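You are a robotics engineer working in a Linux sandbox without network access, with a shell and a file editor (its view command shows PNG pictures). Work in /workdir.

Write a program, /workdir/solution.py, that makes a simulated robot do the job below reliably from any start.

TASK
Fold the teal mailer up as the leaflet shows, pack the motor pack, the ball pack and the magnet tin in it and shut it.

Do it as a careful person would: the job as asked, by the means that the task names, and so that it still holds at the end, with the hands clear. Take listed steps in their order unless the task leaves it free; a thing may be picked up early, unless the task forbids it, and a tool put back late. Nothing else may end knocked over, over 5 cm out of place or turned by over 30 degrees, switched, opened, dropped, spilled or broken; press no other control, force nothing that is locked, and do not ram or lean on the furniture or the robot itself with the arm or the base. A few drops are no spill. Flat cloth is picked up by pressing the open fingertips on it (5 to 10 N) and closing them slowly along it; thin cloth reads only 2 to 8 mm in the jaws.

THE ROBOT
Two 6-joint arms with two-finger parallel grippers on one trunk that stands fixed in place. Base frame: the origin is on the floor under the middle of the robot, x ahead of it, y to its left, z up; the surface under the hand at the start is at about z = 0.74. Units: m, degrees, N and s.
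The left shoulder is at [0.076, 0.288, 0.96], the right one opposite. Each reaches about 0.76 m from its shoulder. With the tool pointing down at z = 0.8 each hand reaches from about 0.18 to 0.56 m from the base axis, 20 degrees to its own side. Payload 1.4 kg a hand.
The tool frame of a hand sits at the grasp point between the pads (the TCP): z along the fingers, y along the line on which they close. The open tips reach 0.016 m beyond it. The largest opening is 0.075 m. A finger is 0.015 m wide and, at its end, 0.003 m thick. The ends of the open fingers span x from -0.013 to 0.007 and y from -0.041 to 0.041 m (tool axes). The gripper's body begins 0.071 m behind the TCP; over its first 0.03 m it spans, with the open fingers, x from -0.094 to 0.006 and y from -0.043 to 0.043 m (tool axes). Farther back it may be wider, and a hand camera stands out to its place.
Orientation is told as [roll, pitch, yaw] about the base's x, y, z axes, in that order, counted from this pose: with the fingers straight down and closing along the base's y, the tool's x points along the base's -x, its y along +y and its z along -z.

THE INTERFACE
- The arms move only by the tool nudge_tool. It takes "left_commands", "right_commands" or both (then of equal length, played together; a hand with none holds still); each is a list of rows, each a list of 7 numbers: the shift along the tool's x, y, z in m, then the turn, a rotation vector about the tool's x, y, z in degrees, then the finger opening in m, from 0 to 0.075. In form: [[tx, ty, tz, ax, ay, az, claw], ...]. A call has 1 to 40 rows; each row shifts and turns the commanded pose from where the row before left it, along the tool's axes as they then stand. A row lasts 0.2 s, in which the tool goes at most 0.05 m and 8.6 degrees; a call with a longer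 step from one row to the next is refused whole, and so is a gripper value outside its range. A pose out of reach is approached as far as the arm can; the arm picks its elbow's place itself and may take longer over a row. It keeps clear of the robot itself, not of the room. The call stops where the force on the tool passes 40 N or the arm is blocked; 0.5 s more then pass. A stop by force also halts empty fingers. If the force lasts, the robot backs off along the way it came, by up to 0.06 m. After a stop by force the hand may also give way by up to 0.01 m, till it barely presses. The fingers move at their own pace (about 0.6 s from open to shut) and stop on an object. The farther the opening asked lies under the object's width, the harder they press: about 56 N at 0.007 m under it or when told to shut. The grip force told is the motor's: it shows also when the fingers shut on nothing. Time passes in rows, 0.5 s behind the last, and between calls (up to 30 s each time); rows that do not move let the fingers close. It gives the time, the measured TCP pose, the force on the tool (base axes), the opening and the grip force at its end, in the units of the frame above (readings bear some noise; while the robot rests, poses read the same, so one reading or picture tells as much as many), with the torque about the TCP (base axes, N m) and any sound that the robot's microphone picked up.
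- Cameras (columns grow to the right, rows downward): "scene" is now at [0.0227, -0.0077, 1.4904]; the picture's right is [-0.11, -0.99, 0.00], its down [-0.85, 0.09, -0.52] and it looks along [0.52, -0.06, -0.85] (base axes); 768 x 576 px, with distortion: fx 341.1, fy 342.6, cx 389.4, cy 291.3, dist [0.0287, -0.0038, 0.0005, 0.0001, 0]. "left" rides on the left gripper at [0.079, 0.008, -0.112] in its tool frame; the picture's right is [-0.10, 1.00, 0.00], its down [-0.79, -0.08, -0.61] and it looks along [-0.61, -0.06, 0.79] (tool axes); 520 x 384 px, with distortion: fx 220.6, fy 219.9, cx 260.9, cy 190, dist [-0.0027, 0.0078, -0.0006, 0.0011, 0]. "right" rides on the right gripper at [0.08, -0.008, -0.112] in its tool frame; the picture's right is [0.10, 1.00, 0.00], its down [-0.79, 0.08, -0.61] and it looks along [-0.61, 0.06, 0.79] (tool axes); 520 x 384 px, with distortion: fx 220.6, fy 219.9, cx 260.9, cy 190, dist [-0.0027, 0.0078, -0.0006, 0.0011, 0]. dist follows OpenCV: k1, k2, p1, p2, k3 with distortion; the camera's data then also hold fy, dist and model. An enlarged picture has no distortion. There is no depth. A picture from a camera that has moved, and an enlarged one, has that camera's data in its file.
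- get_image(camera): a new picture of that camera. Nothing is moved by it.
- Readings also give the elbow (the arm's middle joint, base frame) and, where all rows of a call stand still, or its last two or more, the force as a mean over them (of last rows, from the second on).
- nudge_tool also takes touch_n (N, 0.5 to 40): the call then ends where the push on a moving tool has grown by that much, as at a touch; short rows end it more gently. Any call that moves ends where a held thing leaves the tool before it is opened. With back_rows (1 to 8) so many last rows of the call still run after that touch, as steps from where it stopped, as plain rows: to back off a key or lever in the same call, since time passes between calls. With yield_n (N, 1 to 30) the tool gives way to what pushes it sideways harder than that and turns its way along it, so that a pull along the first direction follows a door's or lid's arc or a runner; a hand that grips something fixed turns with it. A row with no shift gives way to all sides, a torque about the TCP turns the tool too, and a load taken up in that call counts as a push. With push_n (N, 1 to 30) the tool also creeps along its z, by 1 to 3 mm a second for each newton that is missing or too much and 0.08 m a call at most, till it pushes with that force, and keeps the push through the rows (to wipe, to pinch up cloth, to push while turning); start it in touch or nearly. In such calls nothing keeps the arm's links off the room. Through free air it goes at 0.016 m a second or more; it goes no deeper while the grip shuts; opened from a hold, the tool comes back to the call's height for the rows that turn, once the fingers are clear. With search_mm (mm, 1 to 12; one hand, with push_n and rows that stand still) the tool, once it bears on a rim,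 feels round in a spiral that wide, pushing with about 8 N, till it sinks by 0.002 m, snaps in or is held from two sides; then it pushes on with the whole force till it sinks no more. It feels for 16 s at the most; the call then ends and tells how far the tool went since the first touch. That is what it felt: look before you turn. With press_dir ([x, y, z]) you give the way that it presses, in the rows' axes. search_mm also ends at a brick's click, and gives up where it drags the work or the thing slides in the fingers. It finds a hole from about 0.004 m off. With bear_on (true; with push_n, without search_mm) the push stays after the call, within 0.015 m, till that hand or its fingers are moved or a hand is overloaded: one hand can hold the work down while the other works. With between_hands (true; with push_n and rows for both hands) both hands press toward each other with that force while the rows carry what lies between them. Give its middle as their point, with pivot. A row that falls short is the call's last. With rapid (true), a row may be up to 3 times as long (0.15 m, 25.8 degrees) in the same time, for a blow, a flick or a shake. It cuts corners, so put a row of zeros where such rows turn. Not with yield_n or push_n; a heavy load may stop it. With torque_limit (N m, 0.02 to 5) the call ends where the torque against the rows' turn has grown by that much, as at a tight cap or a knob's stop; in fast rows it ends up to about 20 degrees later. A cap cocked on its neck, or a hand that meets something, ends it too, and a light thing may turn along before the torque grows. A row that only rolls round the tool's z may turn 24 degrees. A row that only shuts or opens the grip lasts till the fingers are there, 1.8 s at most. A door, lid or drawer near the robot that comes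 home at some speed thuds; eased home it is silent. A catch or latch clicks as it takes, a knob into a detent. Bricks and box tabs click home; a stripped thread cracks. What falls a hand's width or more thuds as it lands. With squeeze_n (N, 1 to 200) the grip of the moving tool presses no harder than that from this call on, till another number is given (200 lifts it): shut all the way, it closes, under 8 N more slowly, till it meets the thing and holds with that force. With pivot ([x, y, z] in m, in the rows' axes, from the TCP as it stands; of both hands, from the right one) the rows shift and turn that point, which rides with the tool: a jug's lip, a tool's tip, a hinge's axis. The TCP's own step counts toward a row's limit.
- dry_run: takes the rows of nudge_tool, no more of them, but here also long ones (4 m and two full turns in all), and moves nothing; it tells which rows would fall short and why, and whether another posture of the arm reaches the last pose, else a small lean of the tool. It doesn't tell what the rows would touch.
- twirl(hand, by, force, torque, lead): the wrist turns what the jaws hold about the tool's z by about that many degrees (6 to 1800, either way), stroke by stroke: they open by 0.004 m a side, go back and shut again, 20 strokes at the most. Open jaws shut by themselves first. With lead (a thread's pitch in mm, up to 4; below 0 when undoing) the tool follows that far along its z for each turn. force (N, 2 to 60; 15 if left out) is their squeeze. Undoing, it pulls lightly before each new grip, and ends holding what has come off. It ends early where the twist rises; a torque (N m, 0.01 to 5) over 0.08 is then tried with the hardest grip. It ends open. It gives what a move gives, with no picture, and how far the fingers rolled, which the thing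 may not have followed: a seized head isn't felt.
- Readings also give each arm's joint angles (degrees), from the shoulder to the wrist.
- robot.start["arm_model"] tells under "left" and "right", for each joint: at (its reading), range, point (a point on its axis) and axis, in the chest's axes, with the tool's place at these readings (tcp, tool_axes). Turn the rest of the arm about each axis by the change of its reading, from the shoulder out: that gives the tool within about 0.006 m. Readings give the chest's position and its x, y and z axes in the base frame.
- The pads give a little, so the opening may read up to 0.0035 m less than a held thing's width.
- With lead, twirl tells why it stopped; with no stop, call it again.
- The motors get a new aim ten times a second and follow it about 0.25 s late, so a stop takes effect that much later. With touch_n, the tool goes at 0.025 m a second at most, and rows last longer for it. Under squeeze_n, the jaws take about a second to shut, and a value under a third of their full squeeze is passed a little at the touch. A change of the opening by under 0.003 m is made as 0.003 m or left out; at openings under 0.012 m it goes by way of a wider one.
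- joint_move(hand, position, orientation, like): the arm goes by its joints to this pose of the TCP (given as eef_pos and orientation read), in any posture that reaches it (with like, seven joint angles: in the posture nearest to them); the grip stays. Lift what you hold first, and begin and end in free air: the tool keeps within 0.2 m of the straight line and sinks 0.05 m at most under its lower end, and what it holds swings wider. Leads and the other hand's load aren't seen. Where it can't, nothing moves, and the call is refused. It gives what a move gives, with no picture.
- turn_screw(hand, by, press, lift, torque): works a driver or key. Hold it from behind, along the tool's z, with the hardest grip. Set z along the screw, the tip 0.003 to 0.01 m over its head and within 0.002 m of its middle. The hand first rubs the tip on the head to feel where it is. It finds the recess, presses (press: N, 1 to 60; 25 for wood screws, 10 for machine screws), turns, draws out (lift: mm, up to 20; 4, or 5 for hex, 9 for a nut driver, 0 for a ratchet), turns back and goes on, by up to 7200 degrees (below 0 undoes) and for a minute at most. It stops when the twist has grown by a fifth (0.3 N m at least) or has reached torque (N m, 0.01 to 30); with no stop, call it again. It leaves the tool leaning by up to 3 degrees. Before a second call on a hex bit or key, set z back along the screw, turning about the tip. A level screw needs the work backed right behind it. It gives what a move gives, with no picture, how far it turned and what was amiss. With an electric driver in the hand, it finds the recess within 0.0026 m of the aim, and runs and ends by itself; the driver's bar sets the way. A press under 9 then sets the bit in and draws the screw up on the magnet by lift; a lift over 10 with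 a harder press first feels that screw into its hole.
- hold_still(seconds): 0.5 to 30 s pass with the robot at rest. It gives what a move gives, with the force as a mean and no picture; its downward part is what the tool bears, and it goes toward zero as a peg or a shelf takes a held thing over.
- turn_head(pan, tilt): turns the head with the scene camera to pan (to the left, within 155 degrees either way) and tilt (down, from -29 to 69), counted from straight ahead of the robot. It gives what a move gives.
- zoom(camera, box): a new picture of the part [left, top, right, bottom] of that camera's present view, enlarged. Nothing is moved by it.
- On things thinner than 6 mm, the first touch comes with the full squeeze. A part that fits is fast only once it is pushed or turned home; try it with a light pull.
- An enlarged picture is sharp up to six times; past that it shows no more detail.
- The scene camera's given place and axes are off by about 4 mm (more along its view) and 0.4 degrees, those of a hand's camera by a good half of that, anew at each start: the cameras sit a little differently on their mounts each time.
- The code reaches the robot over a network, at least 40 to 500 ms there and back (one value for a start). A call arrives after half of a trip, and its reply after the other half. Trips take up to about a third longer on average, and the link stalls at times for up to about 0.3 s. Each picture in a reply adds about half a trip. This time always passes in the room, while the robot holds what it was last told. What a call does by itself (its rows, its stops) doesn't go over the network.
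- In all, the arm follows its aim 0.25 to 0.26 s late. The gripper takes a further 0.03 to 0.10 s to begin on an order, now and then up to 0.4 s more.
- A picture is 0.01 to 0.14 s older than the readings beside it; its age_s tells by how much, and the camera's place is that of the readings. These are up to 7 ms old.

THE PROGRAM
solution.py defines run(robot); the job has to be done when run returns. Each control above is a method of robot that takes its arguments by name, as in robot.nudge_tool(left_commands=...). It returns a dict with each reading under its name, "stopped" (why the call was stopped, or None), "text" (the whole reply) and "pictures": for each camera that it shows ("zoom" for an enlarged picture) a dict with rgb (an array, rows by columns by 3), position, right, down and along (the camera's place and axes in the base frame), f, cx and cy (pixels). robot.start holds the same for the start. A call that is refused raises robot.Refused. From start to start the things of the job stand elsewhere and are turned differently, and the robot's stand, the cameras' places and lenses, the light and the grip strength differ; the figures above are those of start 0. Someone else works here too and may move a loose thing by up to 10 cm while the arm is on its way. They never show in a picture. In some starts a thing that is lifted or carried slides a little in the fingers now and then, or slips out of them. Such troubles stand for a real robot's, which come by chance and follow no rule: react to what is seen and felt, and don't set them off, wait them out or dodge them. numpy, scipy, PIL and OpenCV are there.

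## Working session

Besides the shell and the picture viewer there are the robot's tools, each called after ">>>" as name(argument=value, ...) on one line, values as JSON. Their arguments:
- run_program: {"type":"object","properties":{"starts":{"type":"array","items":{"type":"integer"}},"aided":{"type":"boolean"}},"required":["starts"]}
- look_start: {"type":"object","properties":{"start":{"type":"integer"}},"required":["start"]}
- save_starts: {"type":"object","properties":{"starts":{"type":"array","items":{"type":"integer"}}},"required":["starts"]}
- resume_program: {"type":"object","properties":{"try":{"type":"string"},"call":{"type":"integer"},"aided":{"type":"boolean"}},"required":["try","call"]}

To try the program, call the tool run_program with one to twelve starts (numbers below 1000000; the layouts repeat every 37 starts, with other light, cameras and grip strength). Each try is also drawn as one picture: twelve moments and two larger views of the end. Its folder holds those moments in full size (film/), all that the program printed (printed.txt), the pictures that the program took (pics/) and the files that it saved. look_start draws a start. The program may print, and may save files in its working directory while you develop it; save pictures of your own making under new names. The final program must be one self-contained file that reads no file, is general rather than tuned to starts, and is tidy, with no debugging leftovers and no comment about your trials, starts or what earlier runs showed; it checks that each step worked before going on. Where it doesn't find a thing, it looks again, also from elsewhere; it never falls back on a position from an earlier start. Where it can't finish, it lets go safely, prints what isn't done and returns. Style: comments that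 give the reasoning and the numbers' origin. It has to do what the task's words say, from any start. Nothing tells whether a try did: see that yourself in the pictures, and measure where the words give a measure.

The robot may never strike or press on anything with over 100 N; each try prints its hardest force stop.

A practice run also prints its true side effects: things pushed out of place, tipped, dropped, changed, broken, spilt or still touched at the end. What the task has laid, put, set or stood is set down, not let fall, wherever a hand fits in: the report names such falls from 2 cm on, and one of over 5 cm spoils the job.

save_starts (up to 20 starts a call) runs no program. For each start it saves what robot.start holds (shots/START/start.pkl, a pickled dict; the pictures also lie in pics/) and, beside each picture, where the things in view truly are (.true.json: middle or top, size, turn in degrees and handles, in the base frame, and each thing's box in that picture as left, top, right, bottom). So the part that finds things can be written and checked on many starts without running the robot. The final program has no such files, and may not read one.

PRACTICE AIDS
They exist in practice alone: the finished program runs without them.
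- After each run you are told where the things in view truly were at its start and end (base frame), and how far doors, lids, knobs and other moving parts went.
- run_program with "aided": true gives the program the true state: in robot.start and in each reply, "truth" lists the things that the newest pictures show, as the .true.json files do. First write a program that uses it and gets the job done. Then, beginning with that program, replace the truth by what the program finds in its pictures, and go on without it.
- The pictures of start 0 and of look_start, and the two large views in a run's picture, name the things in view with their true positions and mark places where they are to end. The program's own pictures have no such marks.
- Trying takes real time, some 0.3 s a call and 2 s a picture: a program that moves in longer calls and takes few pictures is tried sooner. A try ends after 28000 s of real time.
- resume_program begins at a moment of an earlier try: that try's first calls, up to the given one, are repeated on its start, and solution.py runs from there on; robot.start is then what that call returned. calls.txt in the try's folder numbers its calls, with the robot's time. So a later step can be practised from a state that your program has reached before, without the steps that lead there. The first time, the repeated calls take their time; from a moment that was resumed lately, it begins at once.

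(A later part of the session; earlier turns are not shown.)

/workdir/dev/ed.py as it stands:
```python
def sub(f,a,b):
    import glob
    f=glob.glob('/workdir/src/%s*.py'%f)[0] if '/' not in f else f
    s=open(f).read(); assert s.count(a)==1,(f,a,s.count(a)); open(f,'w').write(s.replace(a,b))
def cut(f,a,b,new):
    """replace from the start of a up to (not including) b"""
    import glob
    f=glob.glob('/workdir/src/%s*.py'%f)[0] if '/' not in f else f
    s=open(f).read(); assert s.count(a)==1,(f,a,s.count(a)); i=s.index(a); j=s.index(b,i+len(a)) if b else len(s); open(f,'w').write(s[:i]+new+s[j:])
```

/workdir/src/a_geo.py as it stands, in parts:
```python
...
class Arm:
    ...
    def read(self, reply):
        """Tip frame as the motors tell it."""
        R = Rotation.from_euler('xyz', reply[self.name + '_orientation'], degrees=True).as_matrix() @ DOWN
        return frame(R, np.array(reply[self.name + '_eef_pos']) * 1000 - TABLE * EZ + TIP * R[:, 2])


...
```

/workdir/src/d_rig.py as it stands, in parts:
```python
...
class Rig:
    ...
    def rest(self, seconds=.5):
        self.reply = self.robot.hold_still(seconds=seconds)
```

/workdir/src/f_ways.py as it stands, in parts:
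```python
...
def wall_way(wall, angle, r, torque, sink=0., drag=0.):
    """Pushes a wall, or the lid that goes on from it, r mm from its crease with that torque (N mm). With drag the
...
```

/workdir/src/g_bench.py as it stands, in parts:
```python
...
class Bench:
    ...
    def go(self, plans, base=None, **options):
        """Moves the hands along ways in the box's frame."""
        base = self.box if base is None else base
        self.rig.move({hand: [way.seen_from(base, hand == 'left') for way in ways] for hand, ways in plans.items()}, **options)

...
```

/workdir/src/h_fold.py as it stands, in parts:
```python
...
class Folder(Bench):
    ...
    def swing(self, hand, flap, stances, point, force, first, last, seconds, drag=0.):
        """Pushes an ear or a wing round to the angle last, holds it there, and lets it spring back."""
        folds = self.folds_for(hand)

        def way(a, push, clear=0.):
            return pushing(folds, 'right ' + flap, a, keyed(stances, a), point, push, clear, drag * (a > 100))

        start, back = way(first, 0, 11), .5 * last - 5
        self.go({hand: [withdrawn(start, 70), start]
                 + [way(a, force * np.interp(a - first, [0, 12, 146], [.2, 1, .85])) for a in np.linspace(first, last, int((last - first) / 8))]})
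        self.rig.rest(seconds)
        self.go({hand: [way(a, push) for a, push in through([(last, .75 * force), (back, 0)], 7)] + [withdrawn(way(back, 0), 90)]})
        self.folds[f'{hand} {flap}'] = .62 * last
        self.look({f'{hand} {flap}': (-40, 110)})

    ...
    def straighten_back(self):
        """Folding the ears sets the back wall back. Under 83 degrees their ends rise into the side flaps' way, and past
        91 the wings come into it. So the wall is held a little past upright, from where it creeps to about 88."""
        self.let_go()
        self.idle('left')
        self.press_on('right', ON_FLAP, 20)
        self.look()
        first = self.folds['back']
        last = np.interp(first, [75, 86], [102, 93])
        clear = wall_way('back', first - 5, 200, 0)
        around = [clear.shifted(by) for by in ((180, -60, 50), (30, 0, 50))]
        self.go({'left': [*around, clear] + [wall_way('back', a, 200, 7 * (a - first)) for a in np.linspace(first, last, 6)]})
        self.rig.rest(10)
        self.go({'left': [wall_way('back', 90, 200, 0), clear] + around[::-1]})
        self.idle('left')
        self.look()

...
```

```bash
cd /workdir; python3 - <<'E'
exec(open('/workdir/dev/ed.py').read())
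sub('h_','''        91 the wings come into it. So the wall is held a little past upright, from where it creeps to about 88."""''','''        91 the wings come into it. The worn crease has 11 degrees of slack, within which the wall stays where it is put;
        to get farther it has to be pressed and held."""''')
sub('h_','last = np.interp(first, [75, 86], [102, 93])','last, seconds = (88, 1) if first > 88 - 11 else (101, 10)')
sub('h_','''        self.rig.rest(10)
        self.go({'left': [wall_way('back', 90, 200, 0), clear] + around[::-1]})''','''        self.rig.rest(seconds)
        self.go({'left': [wall_way('back', 85, 200, 0), clear] + around[::-1]})''')
E
cat src/a_geo.py src/b_card.py src/d_rig.py
```

```text
import re
from collections import Counter, namedtuple

import cv2
import numpy as np
from scipy.ndimage import map_coordinates
from scipy.optimize import least_squares
from scipy.spatial.transform import Rotation

EX, EY, EZ = np.eye(3)
HANDS = ('left', 'right')
DOWN = np.diag([-1., 1., -1.])   # tool axes at roll = pitch = yaw = 0
TIP = 16.                        # the fingertips end this far beyond the TCP
TABLE = 740.                     # height of the table top in the base frame


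def unit(v):
    v = np.asarray(v, float)
    return v / np.linalg.norm(v)


def sind(a):
    return np.sin(np.radians(a))


def cosd(a):
    return np.cos(np.radians(a))


def turn(rotvec):
    """Rotation matrix of a rotation vector in degrees."""
    return cv2.Rodrigues(np.radians(np.asarray(rotvec, float)))[0]


def rotvec(R):
    return np.degrees(Rotation.from_matrix(R).as_rotvec())


def frame(R=np.eye(3), p=(0, 0, 0)):
    T = np.eye(4)
    T[:3, :3], T[:3, 3] = R, p
    return T


def hinge(axis, point, angle):
    R = turn(np.asarray(axis, float) * angle)
    return frame(R, point - R @ point)


def twist(x):
    """Frame of three shifts and a rotation vector."""
    return frame(turn(x[3:]), x[:3])


def inv(T):
    return frame(T[:3, :3].T, -T[:3, :3].T @ T[:3, 3])


def place(T, points):
    return np.asarray(points, float) @ T[:3, :3].T + T[:3, 3]


def between(A, B, t):
    return frame(turn(rotvec(B[:3, :3] @ A[:3, :3].T) * t) @ A[:3, :3], A[:3, 3] + (B[:3, 3] - A[:3, 3]) * t)


def apart(A, B):
    """Distance and angle between two frames."""
    return np.linalg.norm(B[:3, 3] - A[:3, 3]), np.linalg.norm(rotvec(B[:3, :3] @ A[:3, :3].T))


def stance(lean, toward, camera):
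    """Tool axes in the box's frame: fingers down with the camera at one bearing, then the hand leant over toward
    another. Bearings count from the box's X: 0 is right, 90 away from the robot, 270 toward it."""
    x = np.array([cosd(camera), sind(camera), 0])
    return turn(lean * np.array([-sind(toward), cosd(toward), 0])) @ np.c_[x, np.cross(-EZ, x), -EZ]


def mirrored(T):
    """The other hand's frame for the same work on the other side of the box."""
    return np.diag([-1., 1, 1, 1]) @ T @ np.diag([1., -1, 1, 1])


class Arm:
    """Kinematics of one arm. Its frames are those of the fingertips, in mm, with z = 0 on the table."""
    JOINTS = [0, 1, 3, 4, 5, 6]   # the third of the seven joints is fixed

    def __init__(self, start, name):
        model, chest = start['arm_model'][name], np.array(start['chest position']) * 1000 - TABLE * EZ
        self.name = name
        self.at = np.array(model['at'])[self.JOINTS]
        self.limits = np.array(model['range'])[self.JOINTS]
        self.points = np.array(model['point'])[self.JOINTS] * 1000 + chest
        self.axes = np.array([unit(model['axis'][j]) for j in self.JOINTS])
        R = Rotation.from_matrix(np.array(model['tool_axes']).T).as_matrix()
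        self.tool = frame(R, np.array(model['tcp']) * 1000 + chest + TIP * R[:, 2])
        self.error = np.zeros(18)   # joint offsets, shoulder mount, camera mount

    def links(self, q, error=None):
        """Frames that carry each link from the model's posture to q; with error, as the arm truly stands."""
        T = np.eye(4)
        if error is not None:
            q = q + error[:6]
            T = frame(p=self.points[0]) @ twist(error[6:12]) @ frame(p=-self.points[0])
        out = []
        for axis, point, angle in zip(self.axes, self.points, q - self.at):
            T = T @ hinge(axis, point, angle)
            out.append(T)
        return np.array(out)

    def tip(self, q, error=None):
        return self.links(q, error)[-1] @ self.tool

    def jacobian(self, q, error=None):
        """Tip frame, and its shift (mm) and turn (degrees) per degree of each joint."""
        L = self.links(q, error)
        T = L[-1] @ self.tool
        axes = np.einsum('nij,nj->ni', L[:, :3, :3], self.axes)
        points = np.einsum('nij,nj->ni', L[:, :3, :3], self.points) + L[:, :3, 3]
        return T, np.r_[np.radians(np.cross(axes, T[:3, 3] - points)).T, axes.T]

    def solve(self, goal, q, error=None, margin=1.):
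        """Joint angles near q for a tip frame, and what is left of the way (mm; a degree counts as 3)."""
        weight = np.array([1, 1, 1, 3, 3, 3.])
        for _ in range(40):
            T, J = self.jacobian(q, error)
            miss = np.r_[goal[:3, 3] - T[:3, 3], rotvec(goal[:3, :3] @ T[:3, :3].T)] * weight
            if np.linalg.norm(miss) < .05:
                break
            J = J * weight[:, None]
            step = np.linalg.solve(J.T @ J + .02 * np.eye(6), J.T @ miss)
            q = np.clip(q + step * min(1, 20 / np.abs(step).max()), self.limits[:, 0] + margin, self.limits[:, 1] - margin)
        return q, np.linalg.norm(miss)

    def joints(self, reply):
        return np.array(reply[self.name + '_joint angles'])[self.JOINTS]

    def read(self, reply):
        """Tip frame as the motors tell it."""
        R = Rotation.from_euler('xyz', reply[self.name + '_orientation'], degrees=True).as_matrix() @ DOWN
        return frame(R, np.array(reply[self.name + '_eef_pos']) * 1000 - TABLE * EZ + TIP * R[:, 2])


def row(A, B, gap):
    """The nudge_tool row that takes the commanded tip frame from A to B."""
    D = frame(p=TIP * EZ) @ inv(A) @ B @ frame(p=-TIP * EZ)
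    return [*(D[:3, 3] / 1000).tolist(), *rotvec(D[:3, :3]).tolist(), float(np.clip(gap / 1000, 0, .075))]


# The blank, measured flat in pictures of it: mm from the middle of its bottom, X to the right, Y away from the
# robot. Each panel has its parent, the axis and a point of its crease, and its outline; a fold upward is positive.
# Bottom and back wall both count their angle from the table, about the crease between them.
CARD = 3.


def both_sides(half):
    return half + [(-x, y) for x, y in reversed(half) if x]


def blank_panels():
    ear = [(95, 57.4), (140.6, 57.4), (144.6, 61), (144.6, 98.6), (120.2, 113), (95, 114.4)]
    wing = [(86.4, 120), (96, 121.2), (104.8, 124.8), (113.4, 130.6), (121, 138), (131, 150.4), (140.5, 164.5),
            (140.5, 195.4), (86.4, 214.9)]
    notch = [(0, -105.8), (6.2, -107.4), (9.8, -111.4), (11.4, -116.7)]
    tuck = [(82, 222), (82, 256.5), (80.6, 264.2), (76, 271.2), (68.6, 276.3), (60, 278)]
    panels = {'bottom': (None, -EX, (0, 54), both_sides([(98.3, -54), (98.3, 54)])),
              'front': ('bottom', -EX, (0, -54), both_sides(notch + [(95, -116.7), (95, -54)])),
              'back': (None, EX, (0, 54), both_sides([(95, 54), (95, 117)])),
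              'lid': ('back', EX, (0, 117), both_sides([(87, 117), (87, 222)])),
              'tuck': ('lid', EX, (0, 222), both_sides(tuck))}
    for side, s in (('left', -1), ('right', 1)):
        for name, parent, x, outline in (
                ('front ear', 'front', 95, [(x, -y) for x, y in ear]), ('back ear', 'back', 95, ear),
                ('wing', 'lid', 86.4, wing),
                ('outer', 'bottom', 98.3, [(98.3, -55.3), (161.4, -55.3), (161.4, 55.3), (98.3, 55.3)]),
                ('top', side + ' outer', 161.4, [(161.4, -51.5), (168.1, -51.3), (168.1, 51.3), (161.4, 51.5)]),
                ('inner', side + ' top', 168.1, [(168.1, -51.3), (228.7, -47.8), (228.7, 47.8), (168.1, 51.3)])):
            panels[f'{side} {name}'] = (parent, -s * EY, (s * x, 0), [(s * u, v) for u, v in outline])
    return {name: (parent, axis, np.array([*point, CARD / 2]), np.array(outline, float))
            for name, (parent, axis, point, outline) in panels.items()}


PANELS = blank_panels()


def panel_frames(folds):
    """Where each panel stands in the box's frame when the creases have these angles."""
    frames = {}
    for name, (parent, axis, point, _) in PANELS.items():
        frames[name] = frames.get(parent, np.eye(4)) @ hinge(axis, point, folds.get(name, 0.))
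    return frames


class Trouble(Exception):
    """A step went wrong."""


class Way:
    """A frame for the fingertips to reach, the opening there (mm), the force they are to exert (N), the mm per row."""

    def __init__(self, T, gap=0., force=(0, 0, 0), pace=35.):
        self.T, self.gap, self.force, self.pace = T, gap, np.array(force, float), pace

    def shifted(self, by, pace=35.):
        return Way(frame(p=by) @ self.T, self.gap, self.force, pace)

    def seen_from(self, box, mirror=False):
        T, force = (mirrored(self.T), self.force * [-1, 1, 1]) if mirror else (self.T, self.force)
        return Way(box @ T, self.gap, box[:3, :3] @ force, self.pace)


class Rig:
    """Moves the arms in true table coordinates, and keeps track of what the robot was told."""
    STIFFNESS = np.array([4.5, 6., 4.5, .27, .27, .2])   # N m per degree between a joint's aim and its place
    FRICTION = np.array([1., 1., 1., .06, .06, .06])     # N m
    FLEX = .1                                            # mm per N that the links bend, unseen by the motors
    SEEDS = np.array([[20, 40, 80, 40, 90, 0], [20, 40, 80, 40, 90, 80], [20, 40, 80, 40, 90, -80], [0, 20, 130, -40, 70, 0.]])

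    def __init__(self, robot):
        self.robot, self.reply = robot, robot.start
        self.arms = {hand: Arm(robot.start, hand) for hand in HANDS}
        self.mount = {hand: inv(self.arms[hand].read(self.reply)) @ View(robot.start['pictures'][hand]).told for hand in HANDS}
        self.sent = {hand: self.arms[hand].read(self.reply) for hand in HANDS}
        self.adrift = set(HANDS)   # hands whose commanded pose is only known roughly
        self.posture, self.goal, self.clicks = {}, {}, 0
        for hand in HANDS:
            self.adopt(hand, self.opening(hand))

    def joints(self, hand):
        """The joint angles now; the pose reading is finer than the rounded angles."""
        arm = self.arms[hand]
        return arm.solve(arm.read(self.reply), arm.joints(self.reply), margin=-2)[0]

    def where(self, hand):
        return self.arms[hand].tip(self.joints(hand), self.arms[hand].error)

    def opening(self, hand):
        return self.reply[hand + '_opening'] * 1000

    def load(self, hand):
        return np.array(self.reply[hand + '_wrist_force'])

    def felt(self, hand):
        """The force that the fingertips exert, from how far each joint lags its aim. Across the tool it is good to
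        half a newton, as the wrist has little friction; along the tool only to some newtons."""
        arm, q = self.arms[hand], self.joints(hand)
        torque = (arm.solve(self.sent[hand], q, margin=-2)[0] - q) * self.STIFFNESS
        lever = np.degrees(arm.jacobian(q)[1][:3].T) / 1000
        return np.linalg.lstsq(lever / self.FRICTION[:, None], torque / self.FRICTION, rcond=None)[0]

    def adopt(self, hand, gap):
        """Goes on from where the hand is."""
        self.posture[hand], self.goal[hand] = self.joints(hand), Way(self.where(hand), gap)

    def reach(self, hand, T):
        """Joint angles that bring the fingertips to T, or None."""
        arm = self.arms[hand]
        for seed in [self.posture[hand], *self.SEEDS]:
            q, miss = arm.solve(T, seed, arm.error)
            if miss < .5:
                return q
        return None

    def comfort(self, hand, T):
        """Degrees that the joint nearest to its limit has left at T; the elbow is not to be near straight or shut."""
        q, limits = self.reach(hand, T), self.arms[hand].limits
        return -99 if q is None else min(*(q - limits[:, 0]), *(limits[:, 1] - q), 160 - q[2], q[2] - 20)

    def track(self, hand, ways):
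        """Commanded frames and openings, row by row: the tips go straight while the wrist turns joint by joint."""
        arm, out = self.arms[hand], []
        for way in ways:
            last, q0, q1 = self.goal[hand], self.posture[hand], self.reach(hand, way.T)
            if q1 is None:
                raise Trouble(f'the {hand} hand cannot reach {way.T[:3, 3].round()}')
            p0, p1 = arm.tip(q0, arm.error)[:3, 3], way.T[:3, 3]
            count = int(max(np.linalg.norm(p1 - p0) / way.pace, np.abs(q1 - q0).max() / 8, apart(last.T, way.T)[1] / 7.5) - 1e-3) + 1
            for t in np.arange(1, count + 1) / count:
                q, force = q0 + (q1 - q0) * t, last.force + (way.force - last.force) * t
                T = frame(arm.tip(q, arm.error)[:3, :3], p0 + (p1 - p0) * t + self.FLEX * force)
                q = arm.solve(T, q, arm.error)[0]
                torque = np.degrees(arm.jacobian(q)[1][:3].T @ force) / 1000
                out.append((arm.tip(q + torque / self.STIFFNESS), way.gap))
            self.goal[hand], self.posture[hand] = way, q1
        return out

    def rows(self, steps):
        """These steps, cut to the robot's limits for a row: the number of the step, and each hand's frame and opening."""
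        rows, sent = [], dict(self.sent)
        for number, step in enumerate(steps):
            whole = np.array([row(sent[hand], T, gap) for hand, (T, gap) in step.items()])
            parts = int(max(np.linalg.norm(whole[:, :3], axis=1).max() / .047, np.linalg.norm(whole[:, 3:6], axis=1).max() / 8.4)) + 1
            rows += [(number, {hand: (between(sent[hand], T, (k + 1) / parts), gap) for hand, (T, gap) in step.items()}) for k in range(parts)]
            sent.update({hand: T for hand, (T, _) in step.items()})
        return rows

    def send(self, rows, options):
        commands, sent = {}, dict(self.sent)
        for _, aims in rows:
            for hand, (T, gap) in aims.items():
                commands.setdefault(hand + '_commands', []).append(row(sent[hand], T, gap))
                sent[hand] = T
        self.reply = self.robot.nudge_tool(**commands, **options)
        self.sent = sent
        self.clicks += ''.join(re.findall('heard:.*', self.reply['text'])).count('click')

    def move(self, plans, carrying=False, **options):
        """Plays lists of ways, one for each hand that is to move."""
        gaps = {hand: self.goal[hand].gap for hand in plans}
        tracks = {hand: self.track(hand, ways) for hand, ways in plans.items()}
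        steps = [{hand: track[min(i, len(track) - 1)] for hand, track in tracks.items()} for i in range(max(map(len, tracks.values())))]
        rows = self.rows(steps)
        while rows:
            self.send(rows[:40], options)
            lost = re.search(r'stopped in row (\d+).*left the tool', self.reply['text'], re.S)
            short = re.search(r'row (\d+): .*short by ([\d.]+) m and ([\d.]+) degrees', self.reply['text'])
            if not (short or self.reply['stopped']):
                rows = rows[40:]
                continue
            resting = {hand: (self.sent[hand], self.goal[hand].gap) for hand in HANDS if hand not in plans and not short}
            for hand in (*plans, *resting):   # after a stop the robot aims both hands at where they are
                self.sent[hand] = self.arms[hand].read(self.reply)
                self.adrift.add(hand)
            # Card that slides out from between the fingers counts as a lost thing, and a row that falls a little
            # short ends the call; in both cases the move just goes on.
            if lost and not carrying:
                steps = steps[rows[min(int(lost[1]), len(rows)) - 1][0]:]
                if resting:
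                    self.send(self.rows([resting]), {})
            elif short and float(short[2]) < .012 and float(short[3]) < 4:
                steps = steps[rows[min(int(short[1]), len(rows)) - 1][0] + 1:]
            else:
                for hand in plans:
                    self.adopt(hand, min(gaps[hand], self.goal[hand].gap))
                raise Trouble(self.reply['stopped'] or 'a pose was out of reach')
            rows = self.rows(steps)

    def jaws(self, hand, gap, squeeze=200):
        """Sets the opening, with the hand at rest."""
        self.move({hand: [Way(self.goal[hand].T, gap, self.goal[hand].force)]}, squeeze_n=squeeze)

    def jump(self, hand, T):
        """Lets the robot find its own way to T through free air; this also pins down its commanded pose anew."""
        q = self.reach(hand, T)
        told = self.arms[hand].tip(q)
        self.reply = self.robot.joint_move(
            hand=hand, position=((told[:3, 3] - TIP * told[:3, 2] + TABLE * EZ) / 1000).tolist(),
            orientation=Rotation.from_matrix(told[:3, :3] @ DOWN).as_euler('xyz', degrees=True).tolist())
        self.sent[hand], self.posture[hand], self.goal[hand] = told, q, Way(T, self.goal[hand].gap)
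        self.adrift.discard(hand)

    def rest(self, seconds=.5):
        self.reply = self.robot.hold_still(seconds=seconds)
```

```bash
cd /workdir; cat src/i_pack.py src/c_u_things.py src/e_cal.py
```

```text
LEAN = 32.   # toward the robot while a thing is set into the box, or the wrist would land on the upright lid
SURE = 4.5   # mm by which an outline may miss the thing's patch; one that is partly hidden misses by more
LOOKOUTS = [(300, -40, 150), (420, -40, 150), (380, 80, 150), (230, 100, 170), (200, -60, 170), (90, -70, 270)]


class Packer(Folder):
    """Finds, moves and packs the things."""

    def __init__(self, robot):
        super().__init__(robot)
        self.seen = {}        # where the things lie that are not yet packed
        self.packed = {}

    def in_box(self, seen):
        return len(self.latched) == 2 and (np.abs(place(inv(self.box), (*seen.place, 0))[:2]) < (88, 52)).all()

    def search(self, thing):
        """Looks for a thing with the hand cameras, from above the parts of the table that the head cannot see."""
        for hand in sorted(HANDS, key=lambda hand: SIDE[hand] * thing.slot):
            for point in LOOKOUTS:
                self.go({hand: [Way(frame(stance(10, 0, 300), point))]}, base=BENCH)
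                seen = find_thing(self.eyes.whole(hand), thing)
                if seen is not None and seen.misfit < SURE:
                    self.park()
                    return seen
            self.park()
        raise Trouble(f'the {thing.name} is not to be seen')

    def find_things(self):
        """With the hands parked: each thing is found in the whole picture, and then measured in a close-up."""
        whole = self.eyes.whole('scene')
        self.seen, self.packed = {}, {}
        for thing in THINGS:
            seen = find_thing(whole, thing)
            if seen is not None:
                around = np.array([(*(seen.place + by), 0) for by in (-60, 60)])
                seen = find_thing(self.eyes.close_up(around), thing, CARD * self.in_box(seen))
            if seen is None or seen.misfit > SURE and not self.in_box(seen):
                seen = self.search(thing)
            (self.packed if self.in_box(seen) else self.seen)[thing] = seen

    def room(self, point):
        """How far a point of the table stays from what the blank and the hands sweep while it is folded."""
        if len(self.latched) == 2:
            return np.linalg.norm(np.maximum(np.abs(place(inv(self.box), (*point, 0))[:2]) - (100, 56), 0))
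        here, flat = table_pose(self.box), table_pose(self.flat_place())
        boxes = [on_table(*pose) for pose in np.linspace(here, flat, 6)]
        swept = [place(box, FLAT_RIM[:, 0]) for box in boxes]
        swept += [place(STAND, [(x, y, 0) for x in range(-290, 291, 10) for y in range(-70, 61, 10)])]
        return np.linalg.norm(np.concatenate(swept)[:, :2] - point, axis=1).min()

    def in_the_way(self):
        return [thing for thing, seen in self.seen.items() if self.room(seen.place) < thing.size[0] / 2 + 10]

    def ease(self, hand, T, thing):
        """How well that hand can work at T: the least of its joints' margins (degrees) and its clearances (mm)."""
        blocks = ROBOT + [(frame(p=(*seen.place, 0)), (-30, -30, 0), (30, 30, 12)) for other, seen in self.seen.items() if other != thing]
        if self.latched:
            blocks += [(self.box, (-100, -56, 0), (100, 56, 65)), (self.box, (-142, 45, 0), (142, 65, 232))]
        ease = clearance(T, blocks)
        return ease if ease < 0 else min(ease, self.rig.comfort(hand, T), self.rig.comfort(hand, frame(p=70 * EZ) @ T))

    @staticmethod
    def grasp(point, bearing, lean):
        """Fingers across a thing whose length lies along that bearing of the table, their tips 3 mm off the table."""
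        T = at(stance(lean, bearing, bearing), (0, 0, 3), CORNER)
        T[:2, 3] = point
        return T

    def best_grasp(self, thing, seen, leans):
        """The ease, the hand, the bearing and the lean of the best grasp."""
        bearings = range(0, 360, 20) if is_round(thing) else (seen.bearing, seen.bearing + 180)
        hands = [hand for hand in HANDS if SIDE[hand] * seen.place[1] < 60]
        return max((min(self.ease(hand, self.grasp(seen.place, bearing, lean), thing), 25), hand, bearing, lean)
                   for hand in hands for bearing in bearings for lean in leans)

    def pick(self, thing, hand, bearing, lean):
        """Takes a thing, after a look from close by: it may have been moved while the arm was on its way."""
        seen = self.seen[thing]
        T, gap = self.grasp(seen.place, bearing, lean), seen.width + 26
        self.rig.move({hand: [Way(frame(p=60 * EZ) @ T, gap)]})
        now = find_thing(self.eyes.whole(hand), thing)
        if now is None or np.linalg.norm(now.place - seen.place) > 12 or (abs(sind(now.bearing - seen.bearing)) > .25 and not is_round(thing)):
            raise Trouble(f'the {thing.name} is not where it was')
        T = self.grasp((seen.place + now.place) / 2, bearing, lean)
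        self.rig.move({hand: [Way(frame(p=25 * EZ) @ T, gap), Way(T, gap, pace=10)]})
        self.rig.jaws(hand, 0, 25)   # firm enough for 100 g, and harmless to card
        if abs(self.rig.opening(hand) - seen.width) > 5:
            raise Trouble(f'the {thing.name} is not between the fingers')
        del self.seen[thing]
        return T

    def set_down(self, hand, ways, T):
        """Carries the held thing along the ways and lowers it till it bears; the fingers open just enough."""
        try:
            self.rig.move({hand: ways + [Way(frame(p=z * EZ) @ T, pace=pace) for z, pace in ((10, 15), (-1, 4))]}, carrying=True)
        except Trouble:
            if apart(self.rig.where(hand), T)[0] > 12:   # a thing that has slid down in the fingers bears a little early
                raise
        gap = self.rig.opening(hand) + 8
        if gap < 20:
            raise Trouble('the thing has slipped out of the fingers')
        self.rig.jaws(hand, gap)
        return gap

    def carry(self, hand, start, ways, end):
        """Takes the held thing from start to end. If the hand is stopped, it is put back rather than let fall."""
        ways = [Way(frame(p=28 * EZ) @ start, pace=8)] + ways
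        try:
            return self.set_down(hand, ways, end)
        except Trouble:
            if self.rig.opening(hand) > 12:
                here = self.rig.where(hand)[:2, 3]
                nearest = np.argmin([np.linalg.norm(way.T[:2, 3] - here) for way in ways])
                self.set_down(hand, ways[nearest::-1], start)
            raise

    def move_aside(self, thing):
        """Lays a thing where it is out of the way, and so that it can be taken for packing."""
        seen = self.seen[thing]
        options = []
        spots = [np.array([x, y * np.sign(seen.place[1])]) for x in np.arange(self.table_edge + 70, 570, 30) for y in range(200, 450, 30)]
        for spot in sorted(spots, key=lambda spot: np.linalg.norm(spot - seen.place)):
            if self.room(spot) < 70 or any(np.linalg.norm(spot - other.place) < 100 for t, other in self.seen.items() if t != thing):
                continue
            for lean in (LEAN, 16, 0):
                ease, hand, bearing, _ = self.best_grasp(thing, seen, [lean])
                for new in (180 - 15 * SIDE[hand] * k for k in (0, 2, -1)):
                    ends = (self.ease(hand, self.grasp(spot, new, end), thing) for end in (lean, LEAN))
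                    options.append((min(ease, *ends), hand, bearing, lean, tuple(spot), new))
            if max(options)[0] > 12:
                break
        if not options or max(options)[0] < 2:
            raise Trouble(f'the {thing.name} cannot be reached')
        _, hand, bearing, lean, spot, new = max(options)
        start, end = self.pick(thing, hand, bearing, lean), self.grasp(spot, new, lean)
        gap = self.carry(hand, start, [Way(frame(p=28 * EZ) @ end, pace=20)], end)
        self.rig.move({hand: [Way(frame(p=z * EZ) @ end, gap, pace=pace) for z, pace in ((25, 10), (70, 35))]})
        self.park()
        self.find_things()

    def free_slot(self, thing):
        """The X and the height at which a thing is set into the box: its own place, unless another thing has got
        there; then the nearest free one, or else on top."""
        spans = []
        for other, seen in self.packed.items():
            bearing = seen.bearing - table_pose(self.box)[2]
            half = (seen.width * abs(cosd(bearing)) + other.size[0] * abs(sind(bearing))) / 2
            spans.append((place(inv(self.box), (*seen.place, 0))[0], seen.width / 2 if is_round(other) else half))
        for x in sorted(range(-50, 52), key=lambda x: abs(x - thing.slot)):
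            if all(abs(x - middle) > half + self.seen[thing].width / 2 + 5 for middle, half in spans):   # 5: a fingertip
                return x, CARD
        return min(spans, key=lambda span: abs(span[0]))[0].clip(-50, 50), CARD + max(other.size[2] for other in self.packed)

    def pack(self, thing):
        ease, hand, bearing, _ = self.best_grasp(thing, self.seen[thing], [LEAN])
        if ease < 6:
            return self.move_aside(thing)
        slot, floor = self.free_slot(thing)
        start = self.pick(thing, hand, bearing, LEAN)
        # Next to a side wall the hand rolls inward, as the fingers are thick at the height of the wall's top.
        roll = -8 * slot / 50
        T = frame(turn(EY * roll), (slot, 0, CARD + abs(roll) * .3)) @ self.grasp((0, 0), 270, LEAN)
        beside = [Way(frame(p=(SIDE[hand] * x - slot, -8, z)) @ T, pace=25) for x, z in ((215, 28), (170, 85))]
        above = Way(frame(p=(-slot * .15, -4, 80)) @ T, pace=20)
        T = frame(p=(floor - CARD) * EZ) @ T
        gap = self.carry(hand, start, [way.seen_from(self.box) for way in beside + [above]], self.box @ T)
        out = [Way(frame(p=(-slot * .05, 0, 25)) @ T, gap, pace=10), Way(above.T, gap).shifted((0, -6, 30))]
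        self.rig.move({hand: [way.seen_from(self.box) for way in out]})
        self.park()
        self.look()
        self.find_things()


# What is to be packed, in the task's order: its hues, its size, and its X in the box. The tin goes last, between
# the packs, as the fingers need room on both sides of what they set down.
Thing = namedtuple('Thing', 'name hues size slot')
THINGS = [Thing('motor pack', (203, 255), (62, 34, 18), -50), Thing('ball pack', (-25, 15), (70, 30, 17), 51),
          Thing('magnet tin', (95, 152), (42, 42, 17), 1)]
LABEL = 18.   # radius of the green label on the tin
Seen = namedtuple('Seen', 'place bearing width misfit')


def hue_and_saturation(rgb):
    hsv = cv2.cvtColor(rgb, cv2.COLOR_RGB2HSV_FULL).astype(np.float32)
    return (hsv[..., 0] * 360 / 256 + 60) % 360 - 60, hsv[..., 1] * (hsv[..., 2] > 25)


def is_round(thing):
    return thing.size[0] == thing.size[1]


def shapes(thing):
    """The widths at which a thing may lie, each with the corners of what shows in its colour."""
    length, width, height = thing.size
    if is_round(thing):
        return [(width, np.array([(LABEL * cosd(a), LABEL * sind(a), height) for a in range(0, 360, 15)]))]
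    return [(w, np.array([(x * length / 2, y * w / 2, z) for x in (-1, 1) for y in (-1, 1) for z in (0, h)]))
            for w, h in ((width, height), (height, width))]


def find_thing(view, thing, floor=0.):
    """Fits the thing's outline to the largest patch of its colour within reach. None where there is no such patch."""
    hue, saturation = hue_and_saturation(cv2.GaussianBlur(view.rgb, (0, 0), .5))
    mask = ((hue > thing.hues[0]) & (hue < thing.hues[1]) & (saturation > 60)).astype(np.uint8)
    if is_round(thing):
        mask = cv2.morphologyEx(mask, cv2.MORPH_OPEN, np.ones((3, 3), np.uint8))   # the rim of teal on wood is greenish
    _, patches, stats, middles = cv2.connectedComponentsWithStats(cv2.morphologyEx(mask, cv2.MORPH_CLOSE, np.ones((5, 5), np.uint8)))
    for patch in 1 + np.argsort(-stats[1:, cv2.CC_STAT_AREA])[:20]:
        guess = view.on_plane(middles[patch], floor + 12)
        scale = view.lens['f'] / ((guess - view.pose[:3, 3]) @ view.pose[:3, 2])   # pixels per mm
        if 150 < guess[0] < 760 and abs(guess[1]) < 680 and stats[patch, cv2.CC_STAT_AREA] > 150 * scale ** 2:
            break
    else:
        return None
    pixels = np.argwhere(patches == patch)[:, ::-1]
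    directions = np.array([(cosd(a), sind(a)) for a in range(0, 360, 10)]).T
    extent = (pixels @ directions).max(0) + .5

    def misfit(x, corners):
        u = view.pixels(place(frame(turn(EZ * x[2]), (x[0], x[1], floor)), corners))
        return np.r_[((u @ directions).max(0) - extent) / scale, 1e-4 * x[2]]

    found = []
    for rank, (width, corners) in enumerate(shapes(thing)):
        for bearing in (0, 60, 120):
            fit = least_squares(misfit, [*guess[:2], bearing], args=(corners,), loss='soft_l1', max_nfev=40)
            found.append(Seen(fit.x[:2], fit.x[2] % 180, width, np.sqrt(np.mean(fit.fun ** 2)) + rank))
    return min(found, key=lambda seen: seen.misfit)


def table_limits(view, box):
    """The x of the table's front edge, and that of the first thing that stands behind the blank."""
    xs, ys = np.arange(130, 900, 2.), np.arange(-300, 301, 5.)
    hue, saturation = hue_and_saturation(cv2.blur(view.from_above(xs, ys, 0), (1, 3)))
    wood = (hue > 15) & (hue < 55) & (saturation > 70)
    grey = cv2.morphologyEx((saturation < .5 * np.median(saturation[wood])).astype(np.uint8), cv2.MORPH_OPEN, np.ones((4, 3), np.uint8)) > 0
    wood = cv2.morphologyEx(wood.astype(np.uint8), cv2.MORPH_OPEN, np.ones((7, 3), np.uint8)) > 0
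    first = wood.argmax(0)
    bare = wood.any(0) & grey[np.maximum(first - 4, 0), np.arange(len(ys))]   # elsewhere the blank hides the edge
    behind_blank = grey[:, np.abs(ys) < 110].any(1) & (xs > box[0, 3] + 150)
    return np.median(xs[first[bare if bare.any() else wood.any(0)]]), xs[behind_blank.argmax() if behind_blank.any() else -1]


SIDE = {'left': -1, 'right': 1}
PARKED = frame(stance(10, 0, 300), (380, -70, 210))   # right hand, in the frame of BENCH: clear of the scene camera's view
BENCH = on_table(370, 0, 0)

# Stances and tip places of the right hand, in the frame of BENCH, that between them move every joint widely.
SURVEY = [((60, 350, 310), (180, 70, 80)), ((0, 0, 50), (130, 80, 80)), ((0, 0, 60), (120, -40, 70)),
          ((70, 300, 350), (80, 90, 100)), ((60, 270, 300), (190, 0, 110)), ((70, 310, 210), (20, 30, 130)),
          ((50, 30, 230), (110, 30, 90))]

# Spreads of the unknowns, from what the robot's description says of its errors (mm and degrees).
ARM_SPREAD = [2.] * 6 + [4, 4, 3, .7, .7, .7] + [2.5] * 3 + [.35] * 3
SCENE_SPREAD = [4, 4, 7, .5, .5, .5]


class Eyes:
    """The cameras, and the calibration that ties them and the arms to the table."""

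    def __init__(self, rig):
        self.rig, self.robot = rig, rig.robot
        self.scene = View(self.robot.start['pictures']['scene'])
        self.scene_error = np.zeros(6)
        self.forget()

    def forget(self):
        self.sightings, self.blanks = [], []

    def camera_pose(self, camera, told, q, x):
        """Where a camera truly is for these errors x of its own."""
        if camera == 'scene':
            return told @ twist(x)
        return self.rig.arms[camera].tip(q, x) @ self.rig.mount[camera] @ twist(x[12:])

    def errors(self, camera):
        return self.scene_error if camera == 'scene' else self.rig.arms[camera].error

    def placed(self, view, camera):
        view.camera, view.q = camera, None
        if camera != 'scene':
            view.q = self.rig.arms[camera].solve(view.told @ inv(self.rig.mount[camera]), self.rig.joints(camera), margin=-2)[0]
        view.pose = self.camera_pose(camera, view.told, view.q, self.errors(camera))
        return view

    def whole(self, camera):
        return self.placed(View(self.robot.get_image(camera=camera)['pictures'][camera]), camera)

    def close_up(self, points, margin=25):
        """The part of the scene camera's view that holds these points and a margin (mm), enlarged."""
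        u = self.placed(self.scene, 'scene').pixels(points)
        size = np.array(self.scene.rgb.shape[1::-1])
        half = size * np.clip(((np.ptp(u, axis=0) / 2 + .45 * margin) / size).max(), 1 / 12, .5)
        middle = np.clip((u.min(0) + u.max(0)) / 2, half, size - half)
        box = np.r_[middle - half, middle + half].round().astype(int).tolist()
        return self.placed(View(self.robot.zoom(camera='scene', box=box)['pictures']['zoom']), 'scene')

    def note(self, view, reaches):
        """Adds a view of the blank, as it lies now, to the calibration."""
        found = sight_blank(view, inv(on_table(*self.blanks[-1])) @ view.pose, reaches)
        if found is not None:
            self.sightings.append((view, len(self.blanks) - 1, *found))
        return found is not None

    def adjust(self):
        """Fits the errors of both arms and of the scene camera, and the blank's places, to all sightings."""
        part = {'left': slice(0, 18), 'right': slice(18, 36), 'scene': slice(36, 42)}
        x = np.r_[self.errors('left'), self.errors('right'), self.scene_error, np.ravel(self.blanks)]
        prior = 1 / np.r_[ARM_SPREAD, ARM_SPREAD, SCENE_SPREAD, np.full(len(x) - 42, np.inf)] ** 2

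        def misfit(sighting, x):
            view, k, pose, root = sighting
            model = inv(on_table(*x[42 + 3 * k:45 + 3 * k])) @ self.camera_pose(view.camera, view.told, view.q, x[part[view.camera]])
            return root @ np.r_[model[:3, 3] - pose[:3, 3], np.radians(rotvec(model[:3, :3] @ pose[:3, :3].T)) * ARM_LENGTH]

        for turn_no in range(6):
            H, g, sizes = np.diag(prior), -prior * x, []
            for sighting in self.sightings:
                used = np.r_[np.arange(42)[part[sighting[0].camera]], 42 + 3 * sighting[1] + np.arange(3)]
                r, J = misfit(sighting, x), np.zeros((6, len(x)))
                for i in used:
                    J[:, i] = (misfit(sighting, x + .01 * np.eye(len(x))[i]) - r) / .01
                sizes.append(np.linalg.norm(r))
                weight = 1 / (1 + (sizes[-1] / 6) ** 2) if turn_no > 1 else 1.   # a wrong sighting must not spoil the rest
                H, g = H + weight * J.T @ J, g - weight * J.T @ r
            x = x + np.linalg.solve(H, g)
        self.scene_error, self.blanks = x[part['scene']], list(x[42:].reshape(-1, 3))
        for hand in HANDS:
            self.rig.arms[hand].error = x[part[hand]]
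        return np.array(sizes)
```

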